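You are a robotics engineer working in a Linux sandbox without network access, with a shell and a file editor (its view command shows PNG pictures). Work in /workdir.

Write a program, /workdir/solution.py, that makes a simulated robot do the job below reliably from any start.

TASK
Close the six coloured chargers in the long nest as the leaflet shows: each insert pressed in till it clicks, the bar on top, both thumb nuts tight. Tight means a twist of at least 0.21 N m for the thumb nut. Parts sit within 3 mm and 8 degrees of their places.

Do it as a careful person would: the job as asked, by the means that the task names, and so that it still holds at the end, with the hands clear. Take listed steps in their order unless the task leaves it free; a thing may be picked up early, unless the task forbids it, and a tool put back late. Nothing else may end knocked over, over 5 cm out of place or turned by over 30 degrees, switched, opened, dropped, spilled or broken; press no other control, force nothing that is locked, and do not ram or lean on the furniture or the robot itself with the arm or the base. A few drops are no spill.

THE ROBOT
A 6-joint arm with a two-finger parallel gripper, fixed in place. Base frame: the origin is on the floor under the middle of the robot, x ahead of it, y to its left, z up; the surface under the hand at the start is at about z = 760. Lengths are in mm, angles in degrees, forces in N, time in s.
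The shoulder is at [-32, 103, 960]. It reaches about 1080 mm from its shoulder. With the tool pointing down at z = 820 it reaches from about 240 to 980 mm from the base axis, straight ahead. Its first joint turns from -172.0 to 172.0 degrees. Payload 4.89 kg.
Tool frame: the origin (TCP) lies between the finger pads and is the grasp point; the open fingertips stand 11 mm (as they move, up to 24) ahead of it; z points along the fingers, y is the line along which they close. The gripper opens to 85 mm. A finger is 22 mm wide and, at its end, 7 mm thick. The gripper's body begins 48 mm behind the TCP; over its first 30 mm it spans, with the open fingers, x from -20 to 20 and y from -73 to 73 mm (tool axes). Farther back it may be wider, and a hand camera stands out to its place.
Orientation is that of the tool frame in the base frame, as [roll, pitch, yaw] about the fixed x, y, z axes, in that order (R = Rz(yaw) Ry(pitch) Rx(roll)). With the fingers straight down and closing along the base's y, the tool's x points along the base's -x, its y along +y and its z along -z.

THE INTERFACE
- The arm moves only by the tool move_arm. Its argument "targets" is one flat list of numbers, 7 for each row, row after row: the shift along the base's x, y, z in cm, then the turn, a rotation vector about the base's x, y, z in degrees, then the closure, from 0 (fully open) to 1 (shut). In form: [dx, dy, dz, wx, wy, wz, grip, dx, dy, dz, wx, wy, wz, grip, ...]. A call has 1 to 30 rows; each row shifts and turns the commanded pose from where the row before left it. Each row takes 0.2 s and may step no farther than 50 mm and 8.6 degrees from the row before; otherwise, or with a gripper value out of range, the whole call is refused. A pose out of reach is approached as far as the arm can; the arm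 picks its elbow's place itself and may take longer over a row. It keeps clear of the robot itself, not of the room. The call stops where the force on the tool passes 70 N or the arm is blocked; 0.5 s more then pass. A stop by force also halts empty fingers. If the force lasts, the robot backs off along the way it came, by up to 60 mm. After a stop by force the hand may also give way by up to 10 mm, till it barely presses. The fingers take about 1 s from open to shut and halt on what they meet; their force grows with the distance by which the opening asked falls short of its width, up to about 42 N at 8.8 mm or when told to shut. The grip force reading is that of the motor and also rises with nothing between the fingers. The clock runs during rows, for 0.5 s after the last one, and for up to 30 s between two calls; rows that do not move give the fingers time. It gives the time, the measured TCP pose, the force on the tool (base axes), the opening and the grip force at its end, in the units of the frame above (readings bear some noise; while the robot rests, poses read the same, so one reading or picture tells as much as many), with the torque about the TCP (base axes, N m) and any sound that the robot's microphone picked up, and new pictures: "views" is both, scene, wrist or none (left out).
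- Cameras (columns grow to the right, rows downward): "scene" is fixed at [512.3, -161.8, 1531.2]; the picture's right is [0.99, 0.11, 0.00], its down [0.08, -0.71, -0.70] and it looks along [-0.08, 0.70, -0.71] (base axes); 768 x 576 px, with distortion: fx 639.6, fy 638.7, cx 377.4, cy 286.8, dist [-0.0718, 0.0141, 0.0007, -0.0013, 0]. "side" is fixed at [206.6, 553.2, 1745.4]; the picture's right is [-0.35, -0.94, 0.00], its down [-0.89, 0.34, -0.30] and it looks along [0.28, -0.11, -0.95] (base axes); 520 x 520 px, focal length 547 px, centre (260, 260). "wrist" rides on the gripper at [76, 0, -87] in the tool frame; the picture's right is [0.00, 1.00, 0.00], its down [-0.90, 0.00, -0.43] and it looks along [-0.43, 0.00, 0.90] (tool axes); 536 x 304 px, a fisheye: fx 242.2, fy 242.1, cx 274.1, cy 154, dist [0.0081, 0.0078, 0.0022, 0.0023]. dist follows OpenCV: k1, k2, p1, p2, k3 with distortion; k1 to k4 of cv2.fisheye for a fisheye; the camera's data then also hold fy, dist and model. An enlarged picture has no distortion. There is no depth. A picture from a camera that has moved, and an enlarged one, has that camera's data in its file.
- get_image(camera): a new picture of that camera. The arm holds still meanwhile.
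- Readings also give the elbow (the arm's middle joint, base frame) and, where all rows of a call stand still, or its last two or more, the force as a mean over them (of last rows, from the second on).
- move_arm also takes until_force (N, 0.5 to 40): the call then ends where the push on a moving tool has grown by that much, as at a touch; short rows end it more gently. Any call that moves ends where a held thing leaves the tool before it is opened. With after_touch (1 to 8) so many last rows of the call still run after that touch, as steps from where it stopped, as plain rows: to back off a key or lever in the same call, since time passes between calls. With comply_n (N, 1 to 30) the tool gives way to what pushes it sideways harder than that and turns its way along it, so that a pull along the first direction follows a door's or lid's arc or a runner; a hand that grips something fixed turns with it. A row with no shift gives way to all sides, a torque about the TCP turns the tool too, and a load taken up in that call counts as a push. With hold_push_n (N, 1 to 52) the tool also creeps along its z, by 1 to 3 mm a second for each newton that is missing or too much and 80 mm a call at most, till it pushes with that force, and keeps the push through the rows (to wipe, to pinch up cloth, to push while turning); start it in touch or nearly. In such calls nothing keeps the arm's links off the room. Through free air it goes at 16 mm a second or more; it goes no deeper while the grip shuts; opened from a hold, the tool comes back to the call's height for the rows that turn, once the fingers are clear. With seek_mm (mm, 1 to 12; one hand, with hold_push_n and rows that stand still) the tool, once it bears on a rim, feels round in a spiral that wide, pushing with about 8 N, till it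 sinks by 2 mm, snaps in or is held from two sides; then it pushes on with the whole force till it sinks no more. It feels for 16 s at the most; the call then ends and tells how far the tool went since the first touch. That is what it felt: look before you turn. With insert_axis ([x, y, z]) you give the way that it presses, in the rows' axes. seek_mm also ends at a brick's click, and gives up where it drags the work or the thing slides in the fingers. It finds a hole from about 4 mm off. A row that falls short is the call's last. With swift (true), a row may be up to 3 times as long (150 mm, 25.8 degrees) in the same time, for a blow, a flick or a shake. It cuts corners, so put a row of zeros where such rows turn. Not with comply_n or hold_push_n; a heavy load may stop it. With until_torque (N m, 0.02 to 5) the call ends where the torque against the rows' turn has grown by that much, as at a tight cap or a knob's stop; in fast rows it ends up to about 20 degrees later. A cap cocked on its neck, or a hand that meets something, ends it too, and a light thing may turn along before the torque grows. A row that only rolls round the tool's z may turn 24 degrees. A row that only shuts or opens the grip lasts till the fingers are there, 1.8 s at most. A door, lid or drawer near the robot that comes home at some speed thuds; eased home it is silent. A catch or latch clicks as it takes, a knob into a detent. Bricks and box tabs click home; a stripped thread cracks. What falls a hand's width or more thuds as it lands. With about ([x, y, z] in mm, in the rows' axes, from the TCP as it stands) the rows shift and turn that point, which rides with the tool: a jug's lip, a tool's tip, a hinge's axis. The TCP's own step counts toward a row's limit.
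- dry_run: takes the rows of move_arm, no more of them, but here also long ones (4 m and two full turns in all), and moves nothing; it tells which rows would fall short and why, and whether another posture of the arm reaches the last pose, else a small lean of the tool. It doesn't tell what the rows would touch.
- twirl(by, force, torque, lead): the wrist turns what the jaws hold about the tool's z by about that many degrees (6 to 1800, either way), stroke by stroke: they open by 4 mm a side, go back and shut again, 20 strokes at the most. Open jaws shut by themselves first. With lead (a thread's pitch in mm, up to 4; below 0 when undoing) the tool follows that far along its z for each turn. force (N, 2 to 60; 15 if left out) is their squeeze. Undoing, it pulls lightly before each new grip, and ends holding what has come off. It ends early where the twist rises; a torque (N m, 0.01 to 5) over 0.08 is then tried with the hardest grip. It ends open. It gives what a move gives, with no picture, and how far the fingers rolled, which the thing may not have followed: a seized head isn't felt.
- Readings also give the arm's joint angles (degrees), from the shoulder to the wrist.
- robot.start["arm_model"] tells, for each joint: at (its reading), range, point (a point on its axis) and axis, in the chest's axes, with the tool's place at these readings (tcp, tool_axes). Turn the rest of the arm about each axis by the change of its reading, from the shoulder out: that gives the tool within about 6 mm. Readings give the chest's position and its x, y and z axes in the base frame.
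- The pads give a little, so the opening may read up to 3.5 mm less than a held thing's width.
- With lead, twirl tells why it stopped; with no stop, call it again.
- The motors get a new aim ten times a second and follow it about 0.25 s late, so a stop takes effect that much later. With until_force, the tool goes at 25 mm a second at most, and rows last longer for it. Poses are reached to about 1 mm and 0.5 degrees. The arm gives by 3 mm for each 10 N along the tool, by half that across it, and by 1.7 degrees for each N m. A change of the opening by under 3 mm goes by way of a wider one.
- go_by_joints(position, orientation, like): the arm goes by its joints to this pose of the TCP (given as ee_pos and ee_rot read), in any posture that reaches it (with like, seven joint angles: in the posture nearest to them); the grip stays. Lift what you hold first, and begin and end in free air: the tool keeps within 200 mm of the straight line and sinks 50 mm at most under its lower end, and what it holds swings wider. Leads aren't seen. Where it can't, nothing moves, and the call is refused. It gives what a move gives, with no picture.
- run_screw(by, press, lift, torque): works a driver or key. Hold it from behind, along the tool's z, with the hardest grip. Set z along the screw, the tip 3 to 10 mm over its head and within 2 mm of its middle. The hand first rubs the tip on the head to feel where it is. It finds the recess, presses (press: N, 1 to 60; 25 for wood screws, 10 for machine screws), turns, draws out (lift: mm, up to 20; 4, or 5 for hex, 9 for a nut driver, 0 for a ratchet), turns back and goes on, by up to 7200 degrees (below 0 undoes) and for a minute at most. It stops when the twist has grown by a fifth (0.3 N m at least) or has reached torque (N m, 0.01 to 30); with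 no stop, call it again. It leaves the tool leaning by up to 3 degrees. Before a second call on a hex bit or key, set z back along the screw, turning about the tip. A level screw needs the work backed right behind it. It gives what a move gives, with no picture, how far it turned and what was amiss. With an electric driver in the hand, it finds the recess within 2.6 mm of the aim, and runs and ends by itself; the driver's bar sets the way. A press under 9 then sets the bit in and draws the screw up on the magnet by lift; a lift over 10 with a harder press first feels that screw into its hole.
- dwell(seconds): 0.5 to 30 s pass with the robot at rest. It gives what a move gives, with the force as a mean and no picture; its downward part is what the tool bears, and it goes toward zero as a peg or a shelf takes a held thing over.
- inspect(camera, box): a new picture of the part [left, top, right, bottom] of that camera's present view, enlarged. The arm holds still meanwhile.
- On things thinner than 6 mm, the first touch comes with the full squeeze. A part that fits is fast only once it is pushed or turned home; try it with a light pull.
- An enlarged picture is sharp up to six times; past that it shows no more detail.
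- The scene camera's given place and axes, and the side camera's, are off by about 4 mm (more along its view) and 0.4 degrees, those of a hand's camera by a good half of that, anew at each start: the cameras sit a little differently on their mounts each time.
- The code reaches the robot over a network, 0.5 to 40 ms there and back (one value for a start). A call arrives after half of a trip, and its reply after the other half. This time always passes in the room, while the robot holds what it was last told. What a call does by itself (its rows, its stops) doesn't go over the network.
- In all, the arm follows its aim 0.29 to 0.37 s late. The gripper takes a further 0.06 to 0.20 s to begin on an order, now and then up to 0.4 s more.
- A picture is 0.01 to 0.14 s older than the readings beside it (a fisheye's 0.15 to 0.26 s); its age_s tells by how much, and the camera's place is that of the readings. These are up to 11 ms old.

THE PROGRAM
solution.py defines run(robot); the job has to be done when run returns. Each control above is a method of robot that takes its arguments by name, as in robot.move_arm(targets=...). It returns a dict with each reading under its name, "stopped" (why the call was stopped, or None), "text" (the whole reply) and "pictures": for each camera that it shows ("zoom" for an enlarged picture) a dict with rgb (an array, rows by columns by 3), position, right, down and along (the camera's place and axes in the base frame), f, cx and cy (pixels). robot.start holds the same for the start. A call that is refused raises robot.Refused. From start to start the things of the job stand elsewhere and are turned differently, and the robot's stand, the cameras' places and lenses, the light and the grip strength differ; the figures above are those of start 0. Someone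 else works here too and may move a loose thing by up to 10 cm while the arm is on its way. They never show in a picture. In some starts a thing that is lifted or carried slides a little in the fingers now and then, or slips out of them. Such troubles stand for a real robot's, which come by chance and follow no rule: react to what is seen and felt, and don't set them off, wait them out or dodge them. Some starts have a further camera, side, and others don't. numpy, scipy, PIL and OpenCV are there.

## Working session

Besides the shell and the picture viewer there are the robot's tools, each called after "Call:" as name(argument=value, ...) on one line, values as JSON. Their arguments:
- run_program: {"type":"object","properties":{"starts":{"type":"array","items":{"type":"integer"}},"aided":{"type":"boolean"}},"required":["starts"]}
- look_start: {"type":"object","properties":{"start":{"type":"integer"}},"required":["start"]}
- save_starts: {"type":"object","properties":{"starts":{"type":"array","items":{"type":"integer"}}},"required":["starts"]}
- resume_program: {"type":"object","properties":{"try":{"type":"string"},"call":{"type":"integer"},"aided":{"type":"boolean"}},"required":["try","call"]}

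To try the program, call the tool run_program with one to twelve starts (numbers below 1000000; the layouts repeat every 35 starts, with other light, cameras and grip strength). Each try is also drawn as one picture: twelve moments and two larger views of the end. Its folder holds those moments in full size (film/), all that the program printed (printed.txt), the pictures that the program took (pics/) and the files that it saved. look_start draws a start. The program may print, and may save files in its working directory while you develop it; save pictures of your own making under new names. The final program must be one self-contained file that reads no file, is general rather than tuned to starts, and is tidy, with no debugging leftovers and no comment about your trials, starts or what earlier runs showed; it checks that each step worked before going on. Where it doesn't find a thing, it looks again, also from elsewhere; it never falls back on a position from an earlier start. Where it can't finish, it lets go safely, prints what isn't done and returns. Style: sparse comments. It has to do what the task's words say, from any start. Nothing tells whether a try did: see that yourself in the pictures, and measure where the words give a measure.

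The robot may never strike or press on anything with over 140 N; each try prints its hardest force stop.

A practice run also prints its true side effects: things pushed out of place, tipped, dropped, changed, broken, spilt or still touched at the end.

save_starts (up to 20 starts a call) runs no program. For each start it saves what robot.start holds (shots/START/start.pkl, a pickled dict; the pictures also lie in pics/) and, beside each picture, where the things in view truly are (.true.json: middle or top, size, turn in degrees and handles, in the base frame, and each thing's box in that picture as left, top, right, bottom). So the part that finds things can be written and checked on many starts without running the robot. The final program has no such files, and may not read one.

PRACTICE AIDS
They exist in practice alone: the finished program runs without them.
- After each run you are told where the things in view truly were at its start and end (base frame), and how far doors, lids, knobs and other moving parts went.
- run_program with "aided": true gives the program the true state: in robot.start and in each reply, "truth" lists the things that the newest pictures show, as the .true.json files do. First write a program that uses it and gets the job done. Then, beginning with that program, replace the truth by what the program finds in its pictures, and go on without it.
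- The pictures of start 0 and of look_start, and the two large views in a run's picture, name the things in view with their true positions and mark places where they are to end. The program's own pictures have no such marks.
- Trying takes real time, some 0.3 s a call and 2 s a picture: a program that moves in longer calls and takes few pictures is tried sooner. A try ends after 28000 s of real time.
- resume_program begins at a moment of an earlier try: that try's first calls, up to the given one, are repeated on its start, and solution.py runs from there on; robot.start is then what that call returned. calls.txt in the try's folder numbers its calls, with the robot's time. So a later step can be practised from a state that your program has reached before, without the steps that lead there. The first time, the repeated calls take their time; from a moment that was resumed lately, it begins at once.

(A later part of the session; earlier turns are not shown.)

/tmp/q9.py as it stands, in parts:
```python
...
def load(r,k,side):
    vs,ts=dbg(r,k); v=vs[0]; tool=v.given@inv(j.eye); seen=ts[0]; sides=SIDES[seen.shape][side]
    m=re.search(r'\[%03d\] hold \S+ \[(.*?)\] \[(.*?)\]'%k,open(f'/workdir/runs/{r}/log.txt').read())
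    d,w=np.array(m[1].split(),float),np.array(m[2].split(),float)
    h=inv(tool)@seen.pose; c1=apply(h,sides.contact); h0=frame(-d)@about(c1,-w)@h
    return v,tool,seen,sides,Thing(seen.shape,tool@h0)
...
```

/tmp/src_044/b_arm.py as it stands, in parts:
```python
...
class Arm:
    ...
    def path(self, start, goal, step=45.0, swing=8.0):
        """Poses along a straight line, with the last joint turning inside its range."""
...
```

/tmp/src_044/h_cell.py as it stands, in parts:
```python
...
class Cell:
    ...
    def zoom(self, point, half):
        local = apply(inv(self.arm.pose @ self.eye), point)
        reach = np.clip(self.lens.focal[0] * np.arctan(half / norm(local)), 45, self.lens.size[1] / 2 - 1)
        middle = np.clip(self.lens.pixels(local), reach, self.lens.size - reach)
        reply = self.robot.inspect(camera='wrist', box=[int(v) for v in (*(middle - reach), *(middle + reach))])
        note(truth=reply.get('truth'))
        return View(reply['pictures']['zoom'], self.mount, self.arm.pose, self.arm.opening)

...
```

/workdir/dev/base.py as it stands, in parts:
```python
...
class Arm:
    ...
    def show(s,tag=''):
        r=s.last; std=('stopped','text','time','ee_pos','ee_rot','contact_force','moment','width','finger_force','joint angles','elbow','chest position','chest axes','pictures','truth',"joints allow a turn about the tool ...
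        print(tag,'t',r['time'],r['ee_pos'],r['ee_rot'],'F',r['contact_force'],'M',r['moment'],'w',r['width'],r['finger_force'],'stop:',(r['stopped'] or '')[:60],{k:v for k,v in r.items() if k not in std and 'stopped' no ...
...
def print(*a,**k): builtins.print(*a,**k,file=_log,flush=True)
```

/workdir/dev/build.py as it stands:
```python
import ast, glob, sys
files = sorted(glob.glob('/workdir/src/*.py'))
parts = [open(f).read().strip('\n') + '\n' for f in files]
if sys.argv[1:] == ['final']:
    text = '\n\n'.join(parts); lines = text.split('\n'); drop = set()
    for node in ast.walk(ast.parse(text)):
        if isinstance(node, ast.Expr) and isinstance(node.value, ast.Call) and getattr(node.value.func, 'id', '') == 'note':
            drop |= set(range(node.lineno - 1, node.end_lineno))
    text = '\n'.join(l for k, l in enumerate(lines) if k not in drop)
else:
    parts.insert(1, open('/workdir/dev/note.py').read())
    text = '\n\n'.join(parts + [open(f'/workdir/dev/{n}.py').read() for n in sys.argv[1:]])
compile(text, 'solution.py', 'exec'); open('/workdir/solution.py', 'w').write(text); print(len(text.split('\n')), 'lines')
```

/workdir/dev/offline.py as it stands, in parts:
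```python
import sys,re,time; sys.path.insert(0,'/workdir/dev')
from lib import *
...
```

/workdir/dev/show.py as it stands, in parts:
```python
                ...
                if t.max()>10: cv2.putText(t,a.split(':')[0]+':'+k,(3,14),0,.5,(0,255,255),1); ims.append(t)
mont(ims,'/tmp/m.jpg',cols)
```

Call:
resume_program(try="044_start25", call=263, aided=true)

```text
start 25: the program ran to its end; ended at 1163 s after 237 calls; force stops 0; side effects: none; picture: runs/045_start25/film.png
truly, at the start (base frame, mm): closing nest middle [563.0, 403.0, 806.0], turned 134.0 degrees; blue casing middle [844.0, 591.0, 788.0], turned -13.0 degrees; red casing middle [556.0, 617.0, 793.0], turned 45.0 degrees; yellow casing middle [621.0, 552.0, 793.0], turned 45.0 degrees; yellow casing middle [718.0, 454.0, 793.0], turned 45.0 degrees; blue casing middle [562.0, 734.0, 788.0], turned -121.0 degrees; red casing middle [653.0, 519.0, 793.0], turned 45.0 degrees; clamp bar middle [730.0, 629.0, 792.0], turned -45.0 degrees; power insert middle [766.0, 670.0, 767.0], turned -148.0 degrees; power insert middle [635.0, 631.0, 789.0], turned 45.0 degrees; power insert middle [738.0, 713.0, 767.0], turned -41.0 degrees; power insert middle [761.0, 362.0, 767.0], turned 39.0 degrees; power insert middle [733.0, 533.0, 789.0], turned 45.0 degrees; power insert middle [794.0, 660.0, 774.0], turned 23.0 degrees; thumb nut middle [550.0, 669.0, 793.0], turned -45.0 degrees; thumb nut middle [771.0, 448.0, 793.0], turned -45.0 degrees
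truly, at the end (base frame, mm): closing nest middle [563.0, 403.0, 806.0], turned 134.0 degrees; blue casing middle [630.0, 336.0, 796.0], turned -136.0 degrees; red casing middle [603.0, 363.0, 796.0], turned -136.0 degrees; yellow casing middle [551.0, 417.0, 796.0], turned -137.0 degrees; yellow casing middle [577.0, 389.0, 796.0], turned -137.0 degrees; blue casing middle [524.0, 443.0, 796.0], turned -135.0 degrees; red casing middle [497.0, 471.0, 796.0], turned 45.0 degrees; clamp bar middle [703.0, 602.0, 792.0], turned -45.0 degrees; power insert middle [551.0, 417.0, 808.0], turned -137.0 degrees; power insert middle [630.0, 336.0, 808.0], turned -136.0 degrees; power insert middle [497.0, 471.0, 808.0], turned -135.0 degrees; power insert middle [524.0, 443.0, 808.0], turned -135.0 degrees; power insert middle [603.0, 363.0, 808.0], turned -136.0 degrees; power insert middle [577.0, 389.0, 808.0], turned -137.0 degrees; thumb nut middle [523.0, 642.0, 793.0], turned -45.0 degrees; thumb nut middle [744.0, 422.0, 793.0], turned -45.0 degrees
Looking again: no insert was found that can be taken
['bar', 'thumb nut 1', 'thumb nut 2']
```

```bash
cd /workdir; grep -v "^      \." runs/045_start25/log.txt | grep -v "seat \|confirm\|square\|pressed\|lowered\|hold\|twirl" | cut -c1-260
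```

```text
t=533 cpu=1 [001] fixtures 0.58 0.78
t=549 cpu=2 [002] nest [563.53 403.31 801.16] 0.77 [1.0, 0.0] [-2.16 -0.17  2.01] | truth yellow casing [-12.47  13.31 -15.34] yaw -135.0 tilt 0
t=565 cpu=13 [003] survey [('bar', 0.97, array([ 0., 66.,  4.])), ('thumb nut', 0.81, array([156., -33.,   5.])), ('thumb nut', 0.75, array([-156.,  -33.,    5.])), ('insert', 0.54, array([ -4., 121., -20.])), ('insert', 0.43, array([-54., 129., -21.])), ('ins
t=587 cpu=25 [004] study insert 0.48 [766.08 670.54 766.75] 87.73 | truth power insert [ 0.08  0.54 -0.25] yaw -148.0 tilt 87
t=604 cpu=25 [005] study insert 0.69 [738.05 713.14 765.7 ] 83.58 | truth power insert [ 0.05  0.14 -1.3 ] yaw -41.0 tilt 87
t=612 cpu=36 [006] study insert 0.07 [635.29 379.56 809.69] 24.41 | truth power insert [32.29 16.56  1.69] yaw -136.0 tilt 0
t=627 cpu=47 [007] study insert 0.24 [538.43 431.93 810.59] 4.0 | truth power insert [ 14.43 -11.07   2.59] yaw -135.0 tilt 0
t=644 cpu=59 [008] study insert 0.1 [515.91 477.25 810.95] 15.7 | truth red casing [17.91  6.25 14.95] yaw 44.0 tilt 0
t=661 cpu=60 [009] study insert 0.0 [793.35 660.79 772.48] 68.81 | truth power insert [-0.65  0.79 -1.52] yaw 23.0 tilt 70
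t=669 cpu=70 [010] study insert 0.11 [893.93 462.38 780.84] 34.23 | truth thumb nut [122.93  14.38 -12.16] yaw -45.0 tilt 0
t=693 cpu=71 [011] look round
t=707 cpu=73 [012] look round
t=707 cpu=75  park 2 32.87 72.95 16.45 35.1 [317.65 570.25 771.16]
t=714 cpu=75 [013] last look 0.63 [0.01 0.03 0.46] | truth power insert [ 0.04  0.17 -0.68] yaw -41.0 tilt 87
t=719 cpu=75  gripped [-0.08  0.35  0.71] 32.8
t=738 cpu=77 [014] study insert 0.64 [302.23 582.86 766.87] 87.12 | truth power insert [ 0.23 -0.14 -0.13] yaw -127.0 tilt 87
t=738 cpu=77  direct insert 6 1 47.14 37.12 49.0
t=745 cpu=77 [015] last look 0.88 [-0.09 -0.17  0.07] | truth power insert [ 0.04 -0.44 -0.03] yaw -127.0 tilt 87
t=750 cpu=77  gripped [-0.48 -0.64 -0.15] 37.3
t=791 cpu=90 [019] study insert 0.53 [766.53 670.05 766.61] 87.68 | truth power insert [ 0.53  0.05 -0.39] yaw -148.0 tilt 87
t=791 cpu=90  room to draw 38.0 [ True  True  True  True  True]
t=813 cpu=90  drawn [-26.6 -26.7   0. ] 23.6
t=820 cpu=91 [020] tray [ -0.37 -38.47   0.01]
t=832 cpu=101 [021] study insert 0.53 [766.51 669.92 766.7 ] 87.51 | truth power insert [ 0.51 -0.08 -0.3 ] yaw -148.0 tilt 87
t=832 cpu=101  room to draw 0.0 [ True  True  True  True  True]
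t=832 cpu=102  park 3 82.68 129.94 10.31 58.27 [335.04 580.63 768.4 ]
t=849 cpu=102 [022] last look 0.5 [-0.03  0.01 -0.01] | truth power insert [ 0.5  -0.07 -0.33] yaw -148.0 tilt 87
t=854 cpu=102  gripped [-1.1  -0.27 -0.07] 38.1
t=874 cpu=104 [023] study insert 0.6 [351.23 592.12 767.04] 87.55 | truth power insert [0.23 0.12 0.04] yaw -56.0 tilt 87
t=874 cpu=104  direct insert 4 1 47.27 42.56 49.0
t=882 cpu=104 [024] last look 0.53 [-0.04  0.    0.42] | truth power insert [0.07 0.27 0.18] yaw -56.0 tilt 87
t=888 cpu=104  gripped [-0.51 -0.34  0.99] 37.3
t=915 cpu=106  TROUBLE no insert was found that can be taken
t=937 cpu=118 [028] survey [('bar', 0.98, array([-0., 66.,  4.])), ('thumb nut', 0.78, array([156., -33.,   5.])), ('thumb nut', 0.74, array([-156.,  -32.,    5.])), ('insert', 0.56, array([ 20., 164., -20.])), ('insert', 0.34, array([377., -28.,  -9.])), ('in
t=957 cpu=126 [029] study insert 0.22 [904.74 265.07 781.48] 15.86 | truth thumb nut [ 160.74 -156.93  -11.52] yaw -45.0 tilt 0
t=972 cpu=127 [030] study insert 0.61 [568.93 809.97 780.44] 179.43 | truth thumb nut [ 45.93 167.97 -12.56] yaw -45.0 tilt 0
t=980 cpu=137 [031] study insert 0.13 [935.55 494.97 784.27] 34.38 | truth thumb nut [191.55  72.97  -8.73] yaw -45.0 tilt 0
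t=997 cpu=149 [032] study insert 0.0 [589.22 355.28 807.76] 29.64 | truth power insert [-13.78  -7.72  -0.24] yaw -136.0 tilt 0
t=1017 cpu=159 [033] study insert 0.11 [947.6  449.87 776.72] 1.46 | truth thumb nut [203.6   27.87 -16.28] yaw -45.0 tilt 0
t=1032 cpu=171 [034] study insert 0.0 [601.69 376.06 807.73] 26.2 | truth power insert [-1.31 13.06 -0.27] yaw -136.0 tilt 0
t=1050 cpu=183 [035] study insert 0.08 [600.54 312.47 813.74] 29.28 | truth power insert [-29.46 -23.53   5.74] yaw -136.0 tilt 0
t=1066 cpu=194 [036] study insert 0.0 [491.24 448.23 809.15] 16.51 | truth power insert [ -5.76 -22.77   1.15] yaw -135.0 tilt 0
t=1095 cpu=194 [037] study insert 0.64 [787.53 657.62 766.77] 87.58 | truth power insert [ 0.53  0.62 -0.23] yaw 31.0 tilt 87
t=1095 cpu=195  room to draw 0.0 [ True  True  True  True  True]
t=1095 cpu=195  park 3 39.75 87.02 20.41 51.0 [335.26 580.77 768.43]
t=1100 cpu=195 [038] last look 0.39 [ 0.    0.02 -0.07] | truth power insert [ 0.52  0.63 -0.35] yaw 31.0 tilt 87
t=1106 cpu=195  gripped [-0.57 -0.3   0.55] 39.5
t=1126 cpu=197 [039] study insert 0.62 [351.65 590.16 767.29] 87.41 | truth power insert [-0.35  0.16  0.29] yaw 118.0 tilt 87
t=1126 cpu=197  direct insert 3 1 47.23 42.42 49.0
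t=1130 cpu=198 [040] last look 0.46 [-0.2   0.11 -0.08] | truth power insert [-0.58  0.32 -0.01] yaw 118.0 tilt 87
t=1136 cpu=198  gripped [-0.24  0.32  0.08] 37.4
```

```bash
cd /workdir; python3 dev/build.py final; rm -rf /tmp/src_046; cp -r src /tmp/src_046; awk '{ if (length($0)>m) m=length($0) } END {print m}' solution.py; grep -n "note(\|truth\|open(\|pickle" solution.py; python3 -m pyflakes solution.py 2>&1 | head; grep -n "#" solution.py | grep -v "# ----"; sed -n '/def needs_tray_nearer/,/def press/p' solution.py; sed -n '/def bring/,/def check_nuts/p' solution.py; nproc; free -g | head -2
```

```text
1780 lines
124
python3.13: No module named pyflakes
205:                # The controller rounds each row, so the aim is kept by the rounded rows.
229:            # Slow moves leave little friction error, so they show where the controller's aim is.
1355:            # Something else, or an insert of the stock, which stands on its cap: it is still in the way.
1432:            # The higher finger of a leaning hand needs all the depth there is.
    def needs_tray_nearer(self, part):
        """A bar on the tray that is too far for an upright hand, or a part that is stuck behind the tray."""
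        if part.shape is BAR:
            return covers(self.tray, part.middle) and not self.arm.reaches(self.fingertips_at(part, place(part.pose), 26))
        x, y, _ = apply(inv(self.tray.pose), part.middle)
        return abs(x) < 185 and y > 100 and bool(self.failed(part))

    def draw_tray(self):
        """Draws the tray a little nearer by a wall between two empty pockets; returns whether there was room."""
        arm, tray, relief, wall = self.arm, self.tray.pose, self.relief(self.tray), TRAY_PITCH - 22
        ways = np.arange(0, MOST_DRAWN - self.drawn, 2)
        fronts = apply(tray @ shift(y=-ways), grid(span(175, 5), [-100], [0]))
        way = ways[np.logical_and.accumulate(relief.under(fronts, 4).max(1) < 8)].max(initial=0)
        walls = apply(tray, grid(TRAY_PITCH * np.array([0, 1, -1, 2, -2]), [-66], [-5]))
        goals = np.array([self.fingertips_at(self.tray, point, wall) for point in walls])
        free = (near_fingers(relief, goals, wall + 12) + near_hand(relief, arm, goals) == 0) & arm.reaches(goals)
        if way < 10 or not free.any() or self.pulls > 3:
            return False
        goal, self.pulls = goals[free][0], self.pulls + 1
        arm.ask(wall + 12)
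        self.travel(raised(goal, 14), rest=2)
        if arm.feel(goal, 4) and arm.pose[2, 3] > goal[2, 3] + 2.5:
            raise Trouble('the fingers met the tray')
        arm.grip(wall - 6)
        start, gripped = place(arm.pose), abs(arm.opening - wall) < 3.5
        if gripped:
            arm.feel(frame(-way * axis(tray, 'y')) @ arm.aim, 15, 4)
        moved = frame((place(arm.pose) - start) * [1, 1, 0])
        self.let_go(wall + 10)
        for thing in [part for part in self.loose if covers(self.tray, part.middle)] + [self.tray]:
            thing.pose = moved @ thing.pose
        self.drawn += norm(place(moved))
        self.overviews = self.looks((self.tray.middle, 320, 480))
        self.fit_tray(self.overviews)
        if norm(place(moved)) < 5:
            raise Trouble('the tray did not come nearer')
        return True

    def press(self, seat):
    def bring(self, part, seats, views, room):
        """Takes the part, clear of `room`, to a seat or to a stop on the way; returns whether there was a grasp."""
        choices, relief = self.choices(part, seats), self.relief(part)
        places = [target for _, target in choices]
        direct = grasps(part, places, room, relief, self.arm, self.failed(part))
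        if (not direct or direct[0].cost > 40) and self.needs_tray_nearer(part) and self.draw_tray():
            return True
        if not direct or direct[0].cost > 70:
            cost, grasp, stop = self.detour(part, places, room, relief)
            if cost + 20 < (direct[0].cost if direct else np.inf):
                self.pick(part, grasp, views)
                self.set_down(stop)
                return True
        if direct:
            grasp, (seat, target) = direct[0], choices[direct[0].index]
            self.pick(part, grasp, views)
            self.put(grasp, seat, target)
            self.finish(seat, target)
        return bool(direct)

    def check_nuts(self):
2
               total        used        free      shared  buff/cache   available
Mem:               3           0           3           0           0           3
```

Call:
run_program(starts=[28,29,30,31,32,33,34,55])

```text
start 28: the program ran to its end; ended at 1121 s after 395 calls; force stops 0; side effects: none; picture: runs/046_start28/film.png
truly, at the start (base frame, mm): closing nest middle [558.0, 340.0, 806.0], turned -47.0 degrees; blue casing middle [686.0, 416.0, 793.0], turned 45.0 degrees; red casing middle [556.0, 546.0, 793.0], turned 45.0 degrees; yellow casing middle [585.0, 687.0, 788.0], turned 59.0 degrees; yellow casing middle [718.0, 383.0, 793.0], turned 45.0 degrees; blue casing middle [588.0, 513.0, 793.0], turned 45.0 degrees; red casing middle [653.0, 448.0, 793.0], turned 45.0 degrees; clamp bar middle [730.0, 558.0, 792.0], turned -45.0 degrees; power insert middle [602.0, 593.0, 789.0], turned 45.0 degrees; power insert middle [635.0, 560.0, 789.0], turned 45.0 degrees; power insert middle [634.0, 345.0, 767.0], turned -35.0 degrees; power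 insert middle [746.0, 609.0, 779.0], turned -68.0 degrees; power insert middle [492.0, 516.0, 779.0], turned 114.0 degrees; power insert middle [746.0, 309.0, 779.0], turned 24.0 degrees; thumb nut middle [550.0, 598.0, 793.0], turned -45.0 degrees; thumb nut middle [771.0, 378.0, 793.0], turned -45.0 degrees
truly, at the end (base frame, mm): closing nest middle [558.0, 340.0, 806.0], turned -47.0 degrees; blue casing middle [495.0, 411.0, 796.0], turned 42.0 degrees; red casing middle [520.0, 382.0, 796.0], turned 42.0 degrees; yellow casing middle [571.0, 326.0, 796.0], turned 42.0 degrees; yellow casing middle [546.0, 355.0, 796.0], turned 43.0 degrees; blue casing middle [597.0, 299.0, 796.0], turned 43.0 degrees; red casing middle [623.0, 270.0, 796.0], turned 42.0 degrees; clamp bar middle [559.0, 340.0, 835.0], turned 133.0 degrees; power insert middle [597.0, 299.0, 808.0], turned 43.0 degrees; power insert middle [623.0, 270.0, 808.0], turned 43.0 degrees; power insert middle [495.0, 411.0, 808.0], turned 42.0 degrees; power insert middle [520.0, 382.0, 808.0], turned 43.0 degrees; power insert middle [546.0, 355.0, 808.0], turned 42.0 degrees; power insert middle [571.0, 326.0, 808.0], turned 41.0 degrees; thumb nut middle [655.0, 236.0, 849.0], turned 100.0 degrees; thumb nut middle [462.0, 444.0, 849.0], turned 100.0 degrees
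Done: six chargers closed and clamped.

start 29: the program ran to its end; ended at 1111 s after 404 calls; force stops 0; side effects: none; picture: runs/046_start29/film.png
truly, at the start (base frame, mm): closing nest middle [391.0, 515.0, 806.0], turned 153.0 degrees; blue casing middle [672.0, 687.0, 788.0], turned -77.0 degrees; red casing middle [483.0, 729.0, 788.0], turned 54.0 degrees; yellow casing middle [550.0, 552.0, 793.0], turned 45.0 degrees; yellow casing middle [606.0, 299.0, 788.0], turned 151.0 degrees; blue casing middle [518.0, 584.0, 793.0], turned 45.0 degrees; red casing middle [583.0, 519.0, 793.0], turned 45.0 degrees; clamp bar middle [660.0, 629.0, 792.0], turned -45.0 degrees; power insert middle [779.0, 586.0, 767.0], turned 145.0 degrees; power insert middle [564.0, 631.0, 789.0], turned 45.0 degrees; power insert middle [597.0, 598.0, 789.0], turned 45.0 degrees; power insert middle [629.0, 566.0, 789.0], turned 45.0 degrees; power insert middle [662.0, 533.0, 789.0], turned 45.0 degrees; power insert middle [729.0, 373.0, 767.0], turned 53.0 degrees; thumb nut middle [549.0, 676.0, 796.0], turned -152.0 degrees; thumb nut middle [733.0, 484.0, 796.0], turned 35.0 degrees
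truly, at the end (base frame, mm): closing nest middle [391.0, 515.0, 806.0], turned 153.0 degrees; blue casing middle [340.0, 540.0, 796.0], turned -116.0 degrees; red casing middle [306.0, 558.0, 796.0], turned 63.0 degrees; yellow casing middle [374.0, 522.0, 796.0], turned -117.0 degrees; yellow casing middle [408.0, 506.0, 796.0], turned -117.0 degrees; blue casing middle [476.0, 471.0, 796.0], turned -117.0 degrees; red casing middle [442.0, 489.0, 796.0], turned -117.0 degrees; clamp bar middle [390.0, 514.0, 835.0], turned -27.0 degrees; power insert middle [442.0, 489.0, 808.0], turned -117.0 degrees; power insert middle [306.0, 558.0, 808.0], turned -117.0 degrees; power insert middle [408.0, 506.0, 808.0], turned -117.0 degrees; power insert middle [374.0, 522.0, 808.0], turned -117.0 degrees; power insert middle [340.0, 540.0, 808.0], turned -116.0 degrees; power insert middle [476.0, 471.0, 808.0], turned -118.0 degrees; thumb nut middle [264.0, 579.0, 849.0], turned -168.0 degrees; thumb nut middle [518.0, 451.0, 849.0], turned 34.0 degrees
Done: six chargers closed and clamped.

start 30: the program ran to its end; ended at 1108 s after 407 calls; force stops 0; side effects: none; picture: runs/046_start30/film.png
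truly, at the start (base frame, mm): closing nest middle [556.0, 342.0, 806.0], turned 122.0 degrees; blue casing middle [686.0, 416.0, 793.0], turned 45.0 degrees; red casing middle [743.0, 620.0, 788.0], turned -41.0 degrees; yellow casing middle [793.0, 570.0, 788.0], turned -64.0 degrees; yellow casing middle [718.0, 384.0, 793.0], turned 45.0 degrees; blue casing middle [588.0, 514.0, 793.0], turned 45.0 degrees; red casing middle [843.0, 523.0, 788.0], turned -18.0 degrees; clamp bar middle [730.0, 558.0, 792.0], turned -45.0 degrees; power insert middle [564.0, 687.0, 767.0], turned -65.0 degrees; power insert middle [635.0, 560.0, 789.0], turned 45.0 degrees; power insert middle [794.0, 284.0, 767.0], turned -148.0 degrees; power insert middle [700.0, 495.0, 789.0], turned 45.0 degrees; power insert middle [732.0, 463.0, 789.0], turned 45.0 degrees; power insert middle [761.0, 310.0, 767.0], turned -130.0 degrees; thumb nut middle [550.0, 598.0, 793.0], turned -45.0 degrees; thumb nut middle [778.0, 445.0, 796.0], turned 151.0 degrees
truly, at the end (base frame, mm): closing nest middle [556.0, 342.0, 806.0], turned 122.0 degrees; blue casing middle [527.0, 390.0, 796.0], turned -148.0 degrees; red casing middle [506.0, 424.0, 796.0], turned -148.0 degrees; yellow casing middle [546.0, 359.0, 796.0], turned 32.0 degrees; yellow casing middle [566.0, 325.0, 796.0], turned -149.0 degrees; blue casing middle [606.0, 261.0, 796.0], turned -148.0 degrees; red casing middle [587.0, 294.0, 796.0], turned -151.0 degrees; clamp bar middle [556.0, 342.0, 835.0], turned -59.0 degrees; power insert middle [606.0, 261.0, 808.0], turned -148.0 degrees; power insert middle [506.0, 424.0, 808.0], turned -151.0 degrees; power insert middle [587.0, 294.0, 808.0], turned -150.0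 degrees; power insert middle [566.0, 325.0, 808.0], turned -148.0 degrees; power insert middle [546.0, 359.0, 808.0], turned -149.0 degrees; power insert middle [527.0, 390.0, 808.0], turned -148.0 degrees; thumb nut middle [481.0, 463.0, 849.0], turned -74.0 degrees; thumb nut middle [630.0, 221.0, 849.0], turned 122.0 degrees
Done: six chargers closed and clamped.

start 31: the program ran to its end; ended at 1277 s after 439 calls; force stops 0; side effects: none; picture: runs/046_start31/film.png
truly, at the start (base frame, mm): closing nest middle [575.0, 395.0, 806.0], turned 139.0 degrees; blue casing middle [686.0, 486.0, 793.0], turned 45.0 degrees; red casing middle [571.0, 746.0, 788.0], turned -122.0 degrees; yellow casing middle [793.0, 339.0, 788.0], turned 1.0 degrees; yellow casing middle [718.0, 454.0, 793.0], turned 45.0 degrees; blue casing middle [588.0, 584.0, 793.0], turned 45.0 degrees; red casing middle [653.0, 519.0, 793.0], turned 45.0 degrees; clamp bar middle [730.0, 629.0, 792.0], turned -45.0 degrees; power insert middle [454.0, 618.0, 767.0], turned 145.0 degrees; power insert middle [730.0, 710.0, 767.0], turned -161.0 degrees; power insert middle [839.0, 611.0, 767.0], turned -39.0 degrees; power insert middle [808.0, 642.0, 770.0], turned 77.0 degrees; power insert middle [733.0, 533.0, 789.0], turned 45.0 degrees; power insert middle [765.0, 501.0, 789.0], turned 45.0 degrees; thumb nut middle [595.0, 699.0, 796.0], turned 134.0 degrees; thumb nut middle [810.0, 486.0, 796.0], turned 118.0 degrees
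truly, at the end (base frame, mm): closing nest middle [575.0, 395.0, 806.0], turned 139.0 degrees; blue casing middle [533.0, 433.0, 796.0], turned -131.0 degrees; red casing middle [503.0, 457.0, 796.0], turned 48.0 degrees; yellow casing middle [561.0, 408.0, 796.0], turned -132.0 degrees; yellow casing middle [590.0, 383.0, 796.0], turned -131.0 degrees; blue casing middle [647.0, 334.0, 796.0], turned -131.0 degrees; red casing middle [619.0, 358.0, 796.0], turned -131.0 degrees; clamp bar middle [575.0, 394.0, 835.0], turned -41.0 degrees; power insert middle [619.0, 358.0, 808.0], turned -129.0 degrees; power insert middle [647.0, 334.0, 808.0], turned -131.0 degrees; power insert middle [561.0, 408.0, 808.0], turned -132.0 degrees; power insert middle [503.0, 457.0, 808.0], turned -135.0 degrees; power insert middle [533.0, 433.0, 808.0], turned -131.0 degrees; power insert middle [590.0, 383.0, 808.0], turned -131.0 degrees; thumb nut middle [467.0, 488.0, 849.0], turned -135.0 degrees; thumb nut middle [682.0, 302.0, 849.0], turned -152.0 degrees
Done: six chargers closed and clamped.

start 32: the program ran to its end; ended at 2079 s after 810 calls; force stops 0; side effects: none; picture: runs/046_start32/film.png
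truly, at the start (base frame, mm): closing nest middle [448.0, 370.0, 806.0], turned -39.0 degrees; blue casing middle [615.0, 416.0, 793.0], turned 45.0 degrees; red casing middle [485.0, 546.0, 793.0], turned 45.0 degrees; yellow casing middle [550.0, 481.0, 793.0], turned 45.0 degrees; yellow casing middle [648.0, 383.0, 793.0], turned 45.0 degrees; blue casing middle [518.0, 513.0, 793.0], turned 45.0 degrees; red casing middle [583.0, 448.0, 793.0], turned 45.0 degrees; clamp bar middle [660.0, 558.0, 792.0], turned -45.0 degrees; power insert middle [532.0, 593.0, 789.0], turned 45.0 degrees; power insert middle [564.0, 560.0, 789.0], turned 45.0 degrees; power insert middle [687.0, 619.0, 767.0], turned -164.0 degrees; power insert middle [673.0, 282.0, 767.0], turned 50.0 degrees; power insert middle [759.0, 548.0, 767.0], turned -51.0 degrees; power insert middle [694.0, 430.0, 789.0], turned 45.0 degrees; thumb nut middle [479.0, 598.0, 793.0], turned -45.0 degrees; thumb nut middle [700.0, 378.0, 793.0], turned -45.0 degrees
truly, at the end (base frame, mm): closing nest middle [448.0, 370.0, 806.0], turned -39.0 degrees; blue casing middle [493.0, 335.0, 796.0], turned 52.0 degrees; red casing middle [402.0, 405.0, 796.0], turned 50.0 degrees; yellow casing middle [463.0, 359.0, 796.0], turned 50.0 degrees; yellow casing middle [432.0, 382.0, 796.0], turned 51.0 degrees; blue casing middle [373.0, 430.0, 796.0], turned 51.0 degrees; red casing middle [520.0, 310.0, 796.0], turned 52.0 degrees; clamp bar middle [660.0, 558.0, 792.0], turned -45.0 degrees; power insert middle [402.0, 405.0, 808.0], turned 50.0 degrees; power insert middle [493.0, 335.0, 808.0], turned 52.0 degrees; power insert middle [463.0, 359.0, 808.0], turned 50.0 degrees; power insert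 middle [651.0, 231.0, 780.0], turned 152.0 degrees; power insert middle [373.0, 430.0, 808.0], turned 51.0 degrees; power insert middle [432.0, 382.0, 808.0], turned 50.0 degrees; thumb nut middle [479.0, 598.0, 793.0], turned -45.0 degrees; thumb nut middle [700.0, 378.0, 793.0], turned -45.0 degrees
Looking again: stopped in row 13: the held thing left the tool; the commanded pose is now the measured one
Looking again: no insert was found that can be taken
Looking again: no insert was found that can be taken
Looking again: no insert was found that can be taken
Looking again: no insert was found that can be taken
Looking again: no insert was found that can be taken
Looking again: no insert was found that can be taken
Looking again: no insert was found that can be taken
Looking again: no insert was found that can be taken
Looking again: no insert was found that can be taken
Looking again: no insert was found that can be taken
Looking again: no insert was found that can be taken
Not done: insert 6, bar, thumb nut 1, thumb nut 2

start 33: the program ran to its end; ended at 1338 s after 494 calls; force stops 0; side effects: none; picture: runs/046_start33/film.png
truly, at the start (base frame, mm): closing nest middle [575.0, 251.0, 806.0], turned -46.0 degrees; blue casing middle [651.0, 380.0, 793.0], turned 45.0 degrees; red casing middle [489.0, 669.0, 788.0], turned -83.0 degrees; yellow casing middle [585.0, 445.0, 793.0], turned 45.0 degrees; yellow casing middle [753.0, 219.0, 788.0], turned 124.0 degrees; blue casing middle [407.0, 418.0, 788.0], turned -61.0 degrees; red casing middle [614.0, 340.0, 788.0], turned 46.0 degrees; clamp bar middle [695.0, 523.0, 792.0], turned -45.0 degrees; power insert middle [776.0, 523.0, 767.0], turned 60.0 degrees; power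 insert middle [444.0, 500.0, 767.0], turned -71.0 degrees; power insert middle [717.0, 582.0, 767.0], turned 159.0 degrees; power insert middle [655.0, 290.0, 767.0], turned -119.0 degrees; power insert middle [697.0, 427.0, 789.0], turned 45.0 degrees; power insert middle [528.0, 390.0, 767.0], turned 155.0 degrees; thumb nut middle [515.0, 563.0, 793.0], turned -45.0 degrees; thumb nut middle [735.0, 342.0, 793.0], turned -45.0 degrees
truly, at the end (base frame, mm): closing nest middle [575.0, 251.0, 806.0], turned -46.0 degrees; blue casing middle [509.0, 319.0, 796.0], turned 45.0 degrees; red casing middle [641.0, 182.0, 796.0], turned -136.0 degrees; yellow casing middle [563.0, 266.0, 796.0], turned 44.0 degrees; yellow casing middle [590.0, 238.0, 796.0], turned 44.0 degrees; blue casing middle [614.0, 210.0, 796.0], turned -136.0 degrees; red casing middle [537.0, 293.0, 796.0], turned 43.0 degrees; clamp bar middle [575.0, 252.0, 835.0], turned 134.0 degrees; power insert middle [590.0, 238.0, 808.0], turned 44.0 degrees; power insert middle [614.0, 210.0, 808.0], turned 46.0 degrees; power insert middle [509.0, 319.0, 808.0], turned 45.0 degrees; power insert middle [537.0, 293.0, 808.0], turned 43.0 degrees; power insert middle [641.0, 182.0, 808.0], turned 44.0 degrees; power insert middle [563.0, 266.0, 808.0], turned 44.0 degrees; thumb nut middle [674.0, 149.0, 849.0], turned -143.0 degrees; thumb nut middle [477.0, 354.0, 849.0], turned -143.0 degrees
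Looking again: stopped in row 14: the held thing left the tool; the commanded pose is now the measured one
Done: six chargers closed and clamped.

start 34: the program ran to its end; ended at 1078 s after 400 calls; force stops 0; side effects: none; picture: runs/046_start34/film.png
truly, at the start (base frame, mm): closing nest middle [574.0, 308.0, 806.0], turned -60.0 degrees; blue casing middle [686.0, 416.0, 793.0], turned 45.0 degrees; red casing middle [819.0, 548.0, 788.0], turned -119.0 degrees; yellow casing middle [621.0, 481.0, 793.0], turned 45.0 degrees; yellow casing middle [775.0, 307.0, 788.0], turned -20.0 degrees; blue casing middle [588.0, 514.0, 793.0], turned 45.0 degrees; red casing middle [653.0, 449.0, 793.0], turned 45.0 degrees; clamp bar middle [730.0, 558.0, 792.0], turned -45.0 degrees; power insert middle [602.0, 593.0, 789.0], turned 45.0 degrees; power insert middle [614.0, 390.0, 767.0], turned -46.0 degrees; power insert middle [667.0, 528.0, 789.0], turned 45.0 degrees; power insert middle [700.0, 495.0, 789.0], turned 45.0 degrees; power insert middle [732.0, 463.0, 789.0], turned 45.0 degrees; power insert middle [765.0, 430.0, 789.0], turned 45.0 degrees; thumb nut middle [515.0, 563.0, 796.0], turned -121.0 degrees; thumb nut middle [771.0, 378.0, 793.0], turned -45.0 degrees
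truly, at the end (base frame, mm): closing nest middle [574.0, 308.0, 806.0], turned -60.0 degrees; blue casing middle [603.0, 259.0, 796.0], turned 30.0 degrees; red casing middle [545.0, 357.0, 796.0], turned 31.0 degrees; yellow casing middle [582.0, 290.0, 796.0], turned 30.0 degrees; yellow casing middle [564.0, 324.0, 796.0], turned -150.0 degrees; blue casing middle [526.0, 390.0, 796.0], turned 31.0 degrees; red casing middle [622.0, 226.0, 796.0], turned 31.0 degrees; clamp bar middle [573.0, 308.0, 835.0], turned 120.0 degrees; power insert middle [603.0, 259.0, 808.0], turned 30.0 degrees; power insert middle [526.0, 390.0, 808.0], turned 30.0 degrees; power insert middle [582.0, 290.0, 808.0], turned 31.0 degrees; power insert middle [545.0, 357.0, 808.0], turned 30.0 degrees; power insert middle [564.0, 324.0, 808.0], turned 30.0 degrees; power insert middle [622.0, 226.0, 808.0], turned 30.0 degrees; thumb nut middle [645.0, 185.0, 849.0], turned 6.0 degrees; thumb nut middle [503.0, 430.0, 849.0], turned -158.0 degrees
Done: six chargers closed and clamped.

start 55: the program ran to its end; ended at 1236 s after 445 calls; force stops 0; side effects: none; picture: runs/046_start55/film.png
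truly, at the start (base frame, mm): closing nest middle [557.0, 489.0, 806.0], turned -43.0 degrees; blue casing middle [651.0, 593.0, 793.0], turned 45.0 degrees; red casing middle [767.0, 740.0, 788.0], turned -172.0 degrees; yellow casing middle [585.0, 658.0, 793.0], turned 45.0 degrees; yellow casing middle [683.0, 560.0, 793.0], turned 45.0 degrees; blue casing middle [482.0, 884.0, 788.0], turned 45.0 degrees; red casing middle [618.0, 625.0, 793.0], turned 45.0 degrees; clamp bar middle [695.0, 735.0, 792.0], turned -45.0 degrees; power insert middle [567.0, 769.0, 789.0], turned 45.0 degrees; power insert middle [744.0, 497.0, 767.0], turned 51.0 degrees; power insert middle [688.0, 821.0, 767.0], turned -139.0 degrees; power insert middle [665.0, 672.0, 789.0], turned 45.0 degrees; power insert middle [697.0, 639.0, 789.0], turned 45.0 degrees; power insert middle [503.0, 631.0, 767.0], turned -83.0 degrees; thumb nut middle [515.0, 775.0, 793.0], turned -45.0 degrees; thumb nut middle [735.0, 554.0, 793.0], turned -45.0 degrees
truly, at the end (base frame, mm): closing nest middle [557.0, 489.0, 806.0], turned -43.0 degrees; blue casing middle [486.0, 553.0, 796.0], turned 47.0 degrees; red casing middle [625.0, 423.0, 796.0], turned 47.0 degrees; yellow casing middle [569.0, 475.0, 796.0], turned 47.0 degrees; yellow casing middle [543.0, 503.0, 796.0], turned 48.0 degrees; blue casing middle [597.0, 449.0, 796.0], turned -133.0 degrees; red casing middle [516.0, 528.0, 796.0], turned 47.0 degrees; clamp bar middle [556.0, 489.0, 835.0], turned 137.0 degrees; power insert middle [625.0, 423.0, 808.0], turned 48.0 degrees; power insert middle [516.0, 528.0, 808.0], turned 46.0 degrees; power insert middle [486.0, 553.0, 808.0], turned 46.0 degrees; power insert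 middle [597.0, 449.0, 808.0], turned 47.0 degrees; power insert middle [569.0, 475.0, 808.0], turned 47.0 degrees; power insert middle [543.0, 503.0, 808.0], turned 47.0 degrees; thumb nut middle [661.0, 392.0, 849.0], turned 126.0 degrees; thumb nut middle [453.0, 586.0, 849.0], turned 102.0 degrees
Done: six chargers closed and clamped.
```

```bash
cd /workdir; cat > /tmp/v32.py <<'E'
import sys; sys.path.insert(0,'/workdir/dev')
from offline import *
P=np.array([651,231,780.])
fs=sorted(glob.glob('/workdir/runs/046_start32/pics/*zoom.png'))
out=[]
for f in fs:
    n=int(f.split('/')[-1][:3])
    d=json.load(open(f[:-3]+'json'))
    R=np.array([d['right'],d['down'],d['along']]); l=R@(P-d['position'])
    if l[2]<20: continue
    u=l[:2]/l[2]*d['f']+[d['cx'],d['cy']]
    if (u>30).all() and (u<506).all(): out.append((n,d['f']/l[2],u,f))
print([(n,round(s,1)) for n,s,_,_ in out])
sel=[o for o in out if o[1]>3.5 and o[0]>200][:6]+[o for o in out if o[1]<3.5 and o[0]>280][:2]
ims=[]
for n,s,u,f in sel:
    im=cv2.imread(f)
    if s<3.5:
        cv2.circle(im,tuple(u.astype(int)),40,(255,0,255),1)
    im=cv2.resize(im,(400,400)); cv2.putText(im,str(n),(5,20),0,.7,(0,255,255),2); ims.append(im)
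while len(ims)%4: ims.append(0*ims[0])
cv2.imwrite('/tmp/m.jpg',np.vstack([np.hstack(ims[k:k+4]) for k in range(0,len(ims),4)]))
E
python3 /tmp/v32.py
```

```text
[(2, np.float64(0.7)), (25, np.float64(1.4)), (220, np.float64(6.0)), (222, np.float64(6.1)), (225, np.float64(7.6)), (243, np.float64(1.4)), (275, np.float64(1.9)), (459, np.float64(1.4)), (526, np.float64(1.4)), (536, np.float64(1.5)), (538, np.float64(1.3)), (561, np.float64(1.4)), (571, np.float64(1.5)), (573, np.float64(1.3)), (587, np.float64(5.8)), (589, np.float64(5.4)), (606, np.float64(1.4)), (616, np.float64(1.5)), (618, np.float64(1.3)), (627, np.float64(5.8)), (629, np.float64(5.3)), (649, np.float64(1.4)), (659, np.float64(1.5)), (661, np.float64(1.3)), (670, np.float64(5.9)), (672, np.float64(5.3)), (692, np.float64(1.4)), (703, np.float64(1.6)), (705, np.float64(1.6)), (733, np.float64(1.4)), (743, np.float64(1.5)), (745, np.float64(1.3)), (749, np.float64(5.8)), (751, np.float64(5.3)), (772, np.float64(1.4)), (782, np.float64(1.6)), (784, np.float64(1.6)), (815, np.float64(1.4)), (825, np.float64(1.6)), (827, np.float64(1.6)), (854, np.float64(1.4)), (864, np.float64(1.6)), (866, np.float64(1.6))]
```

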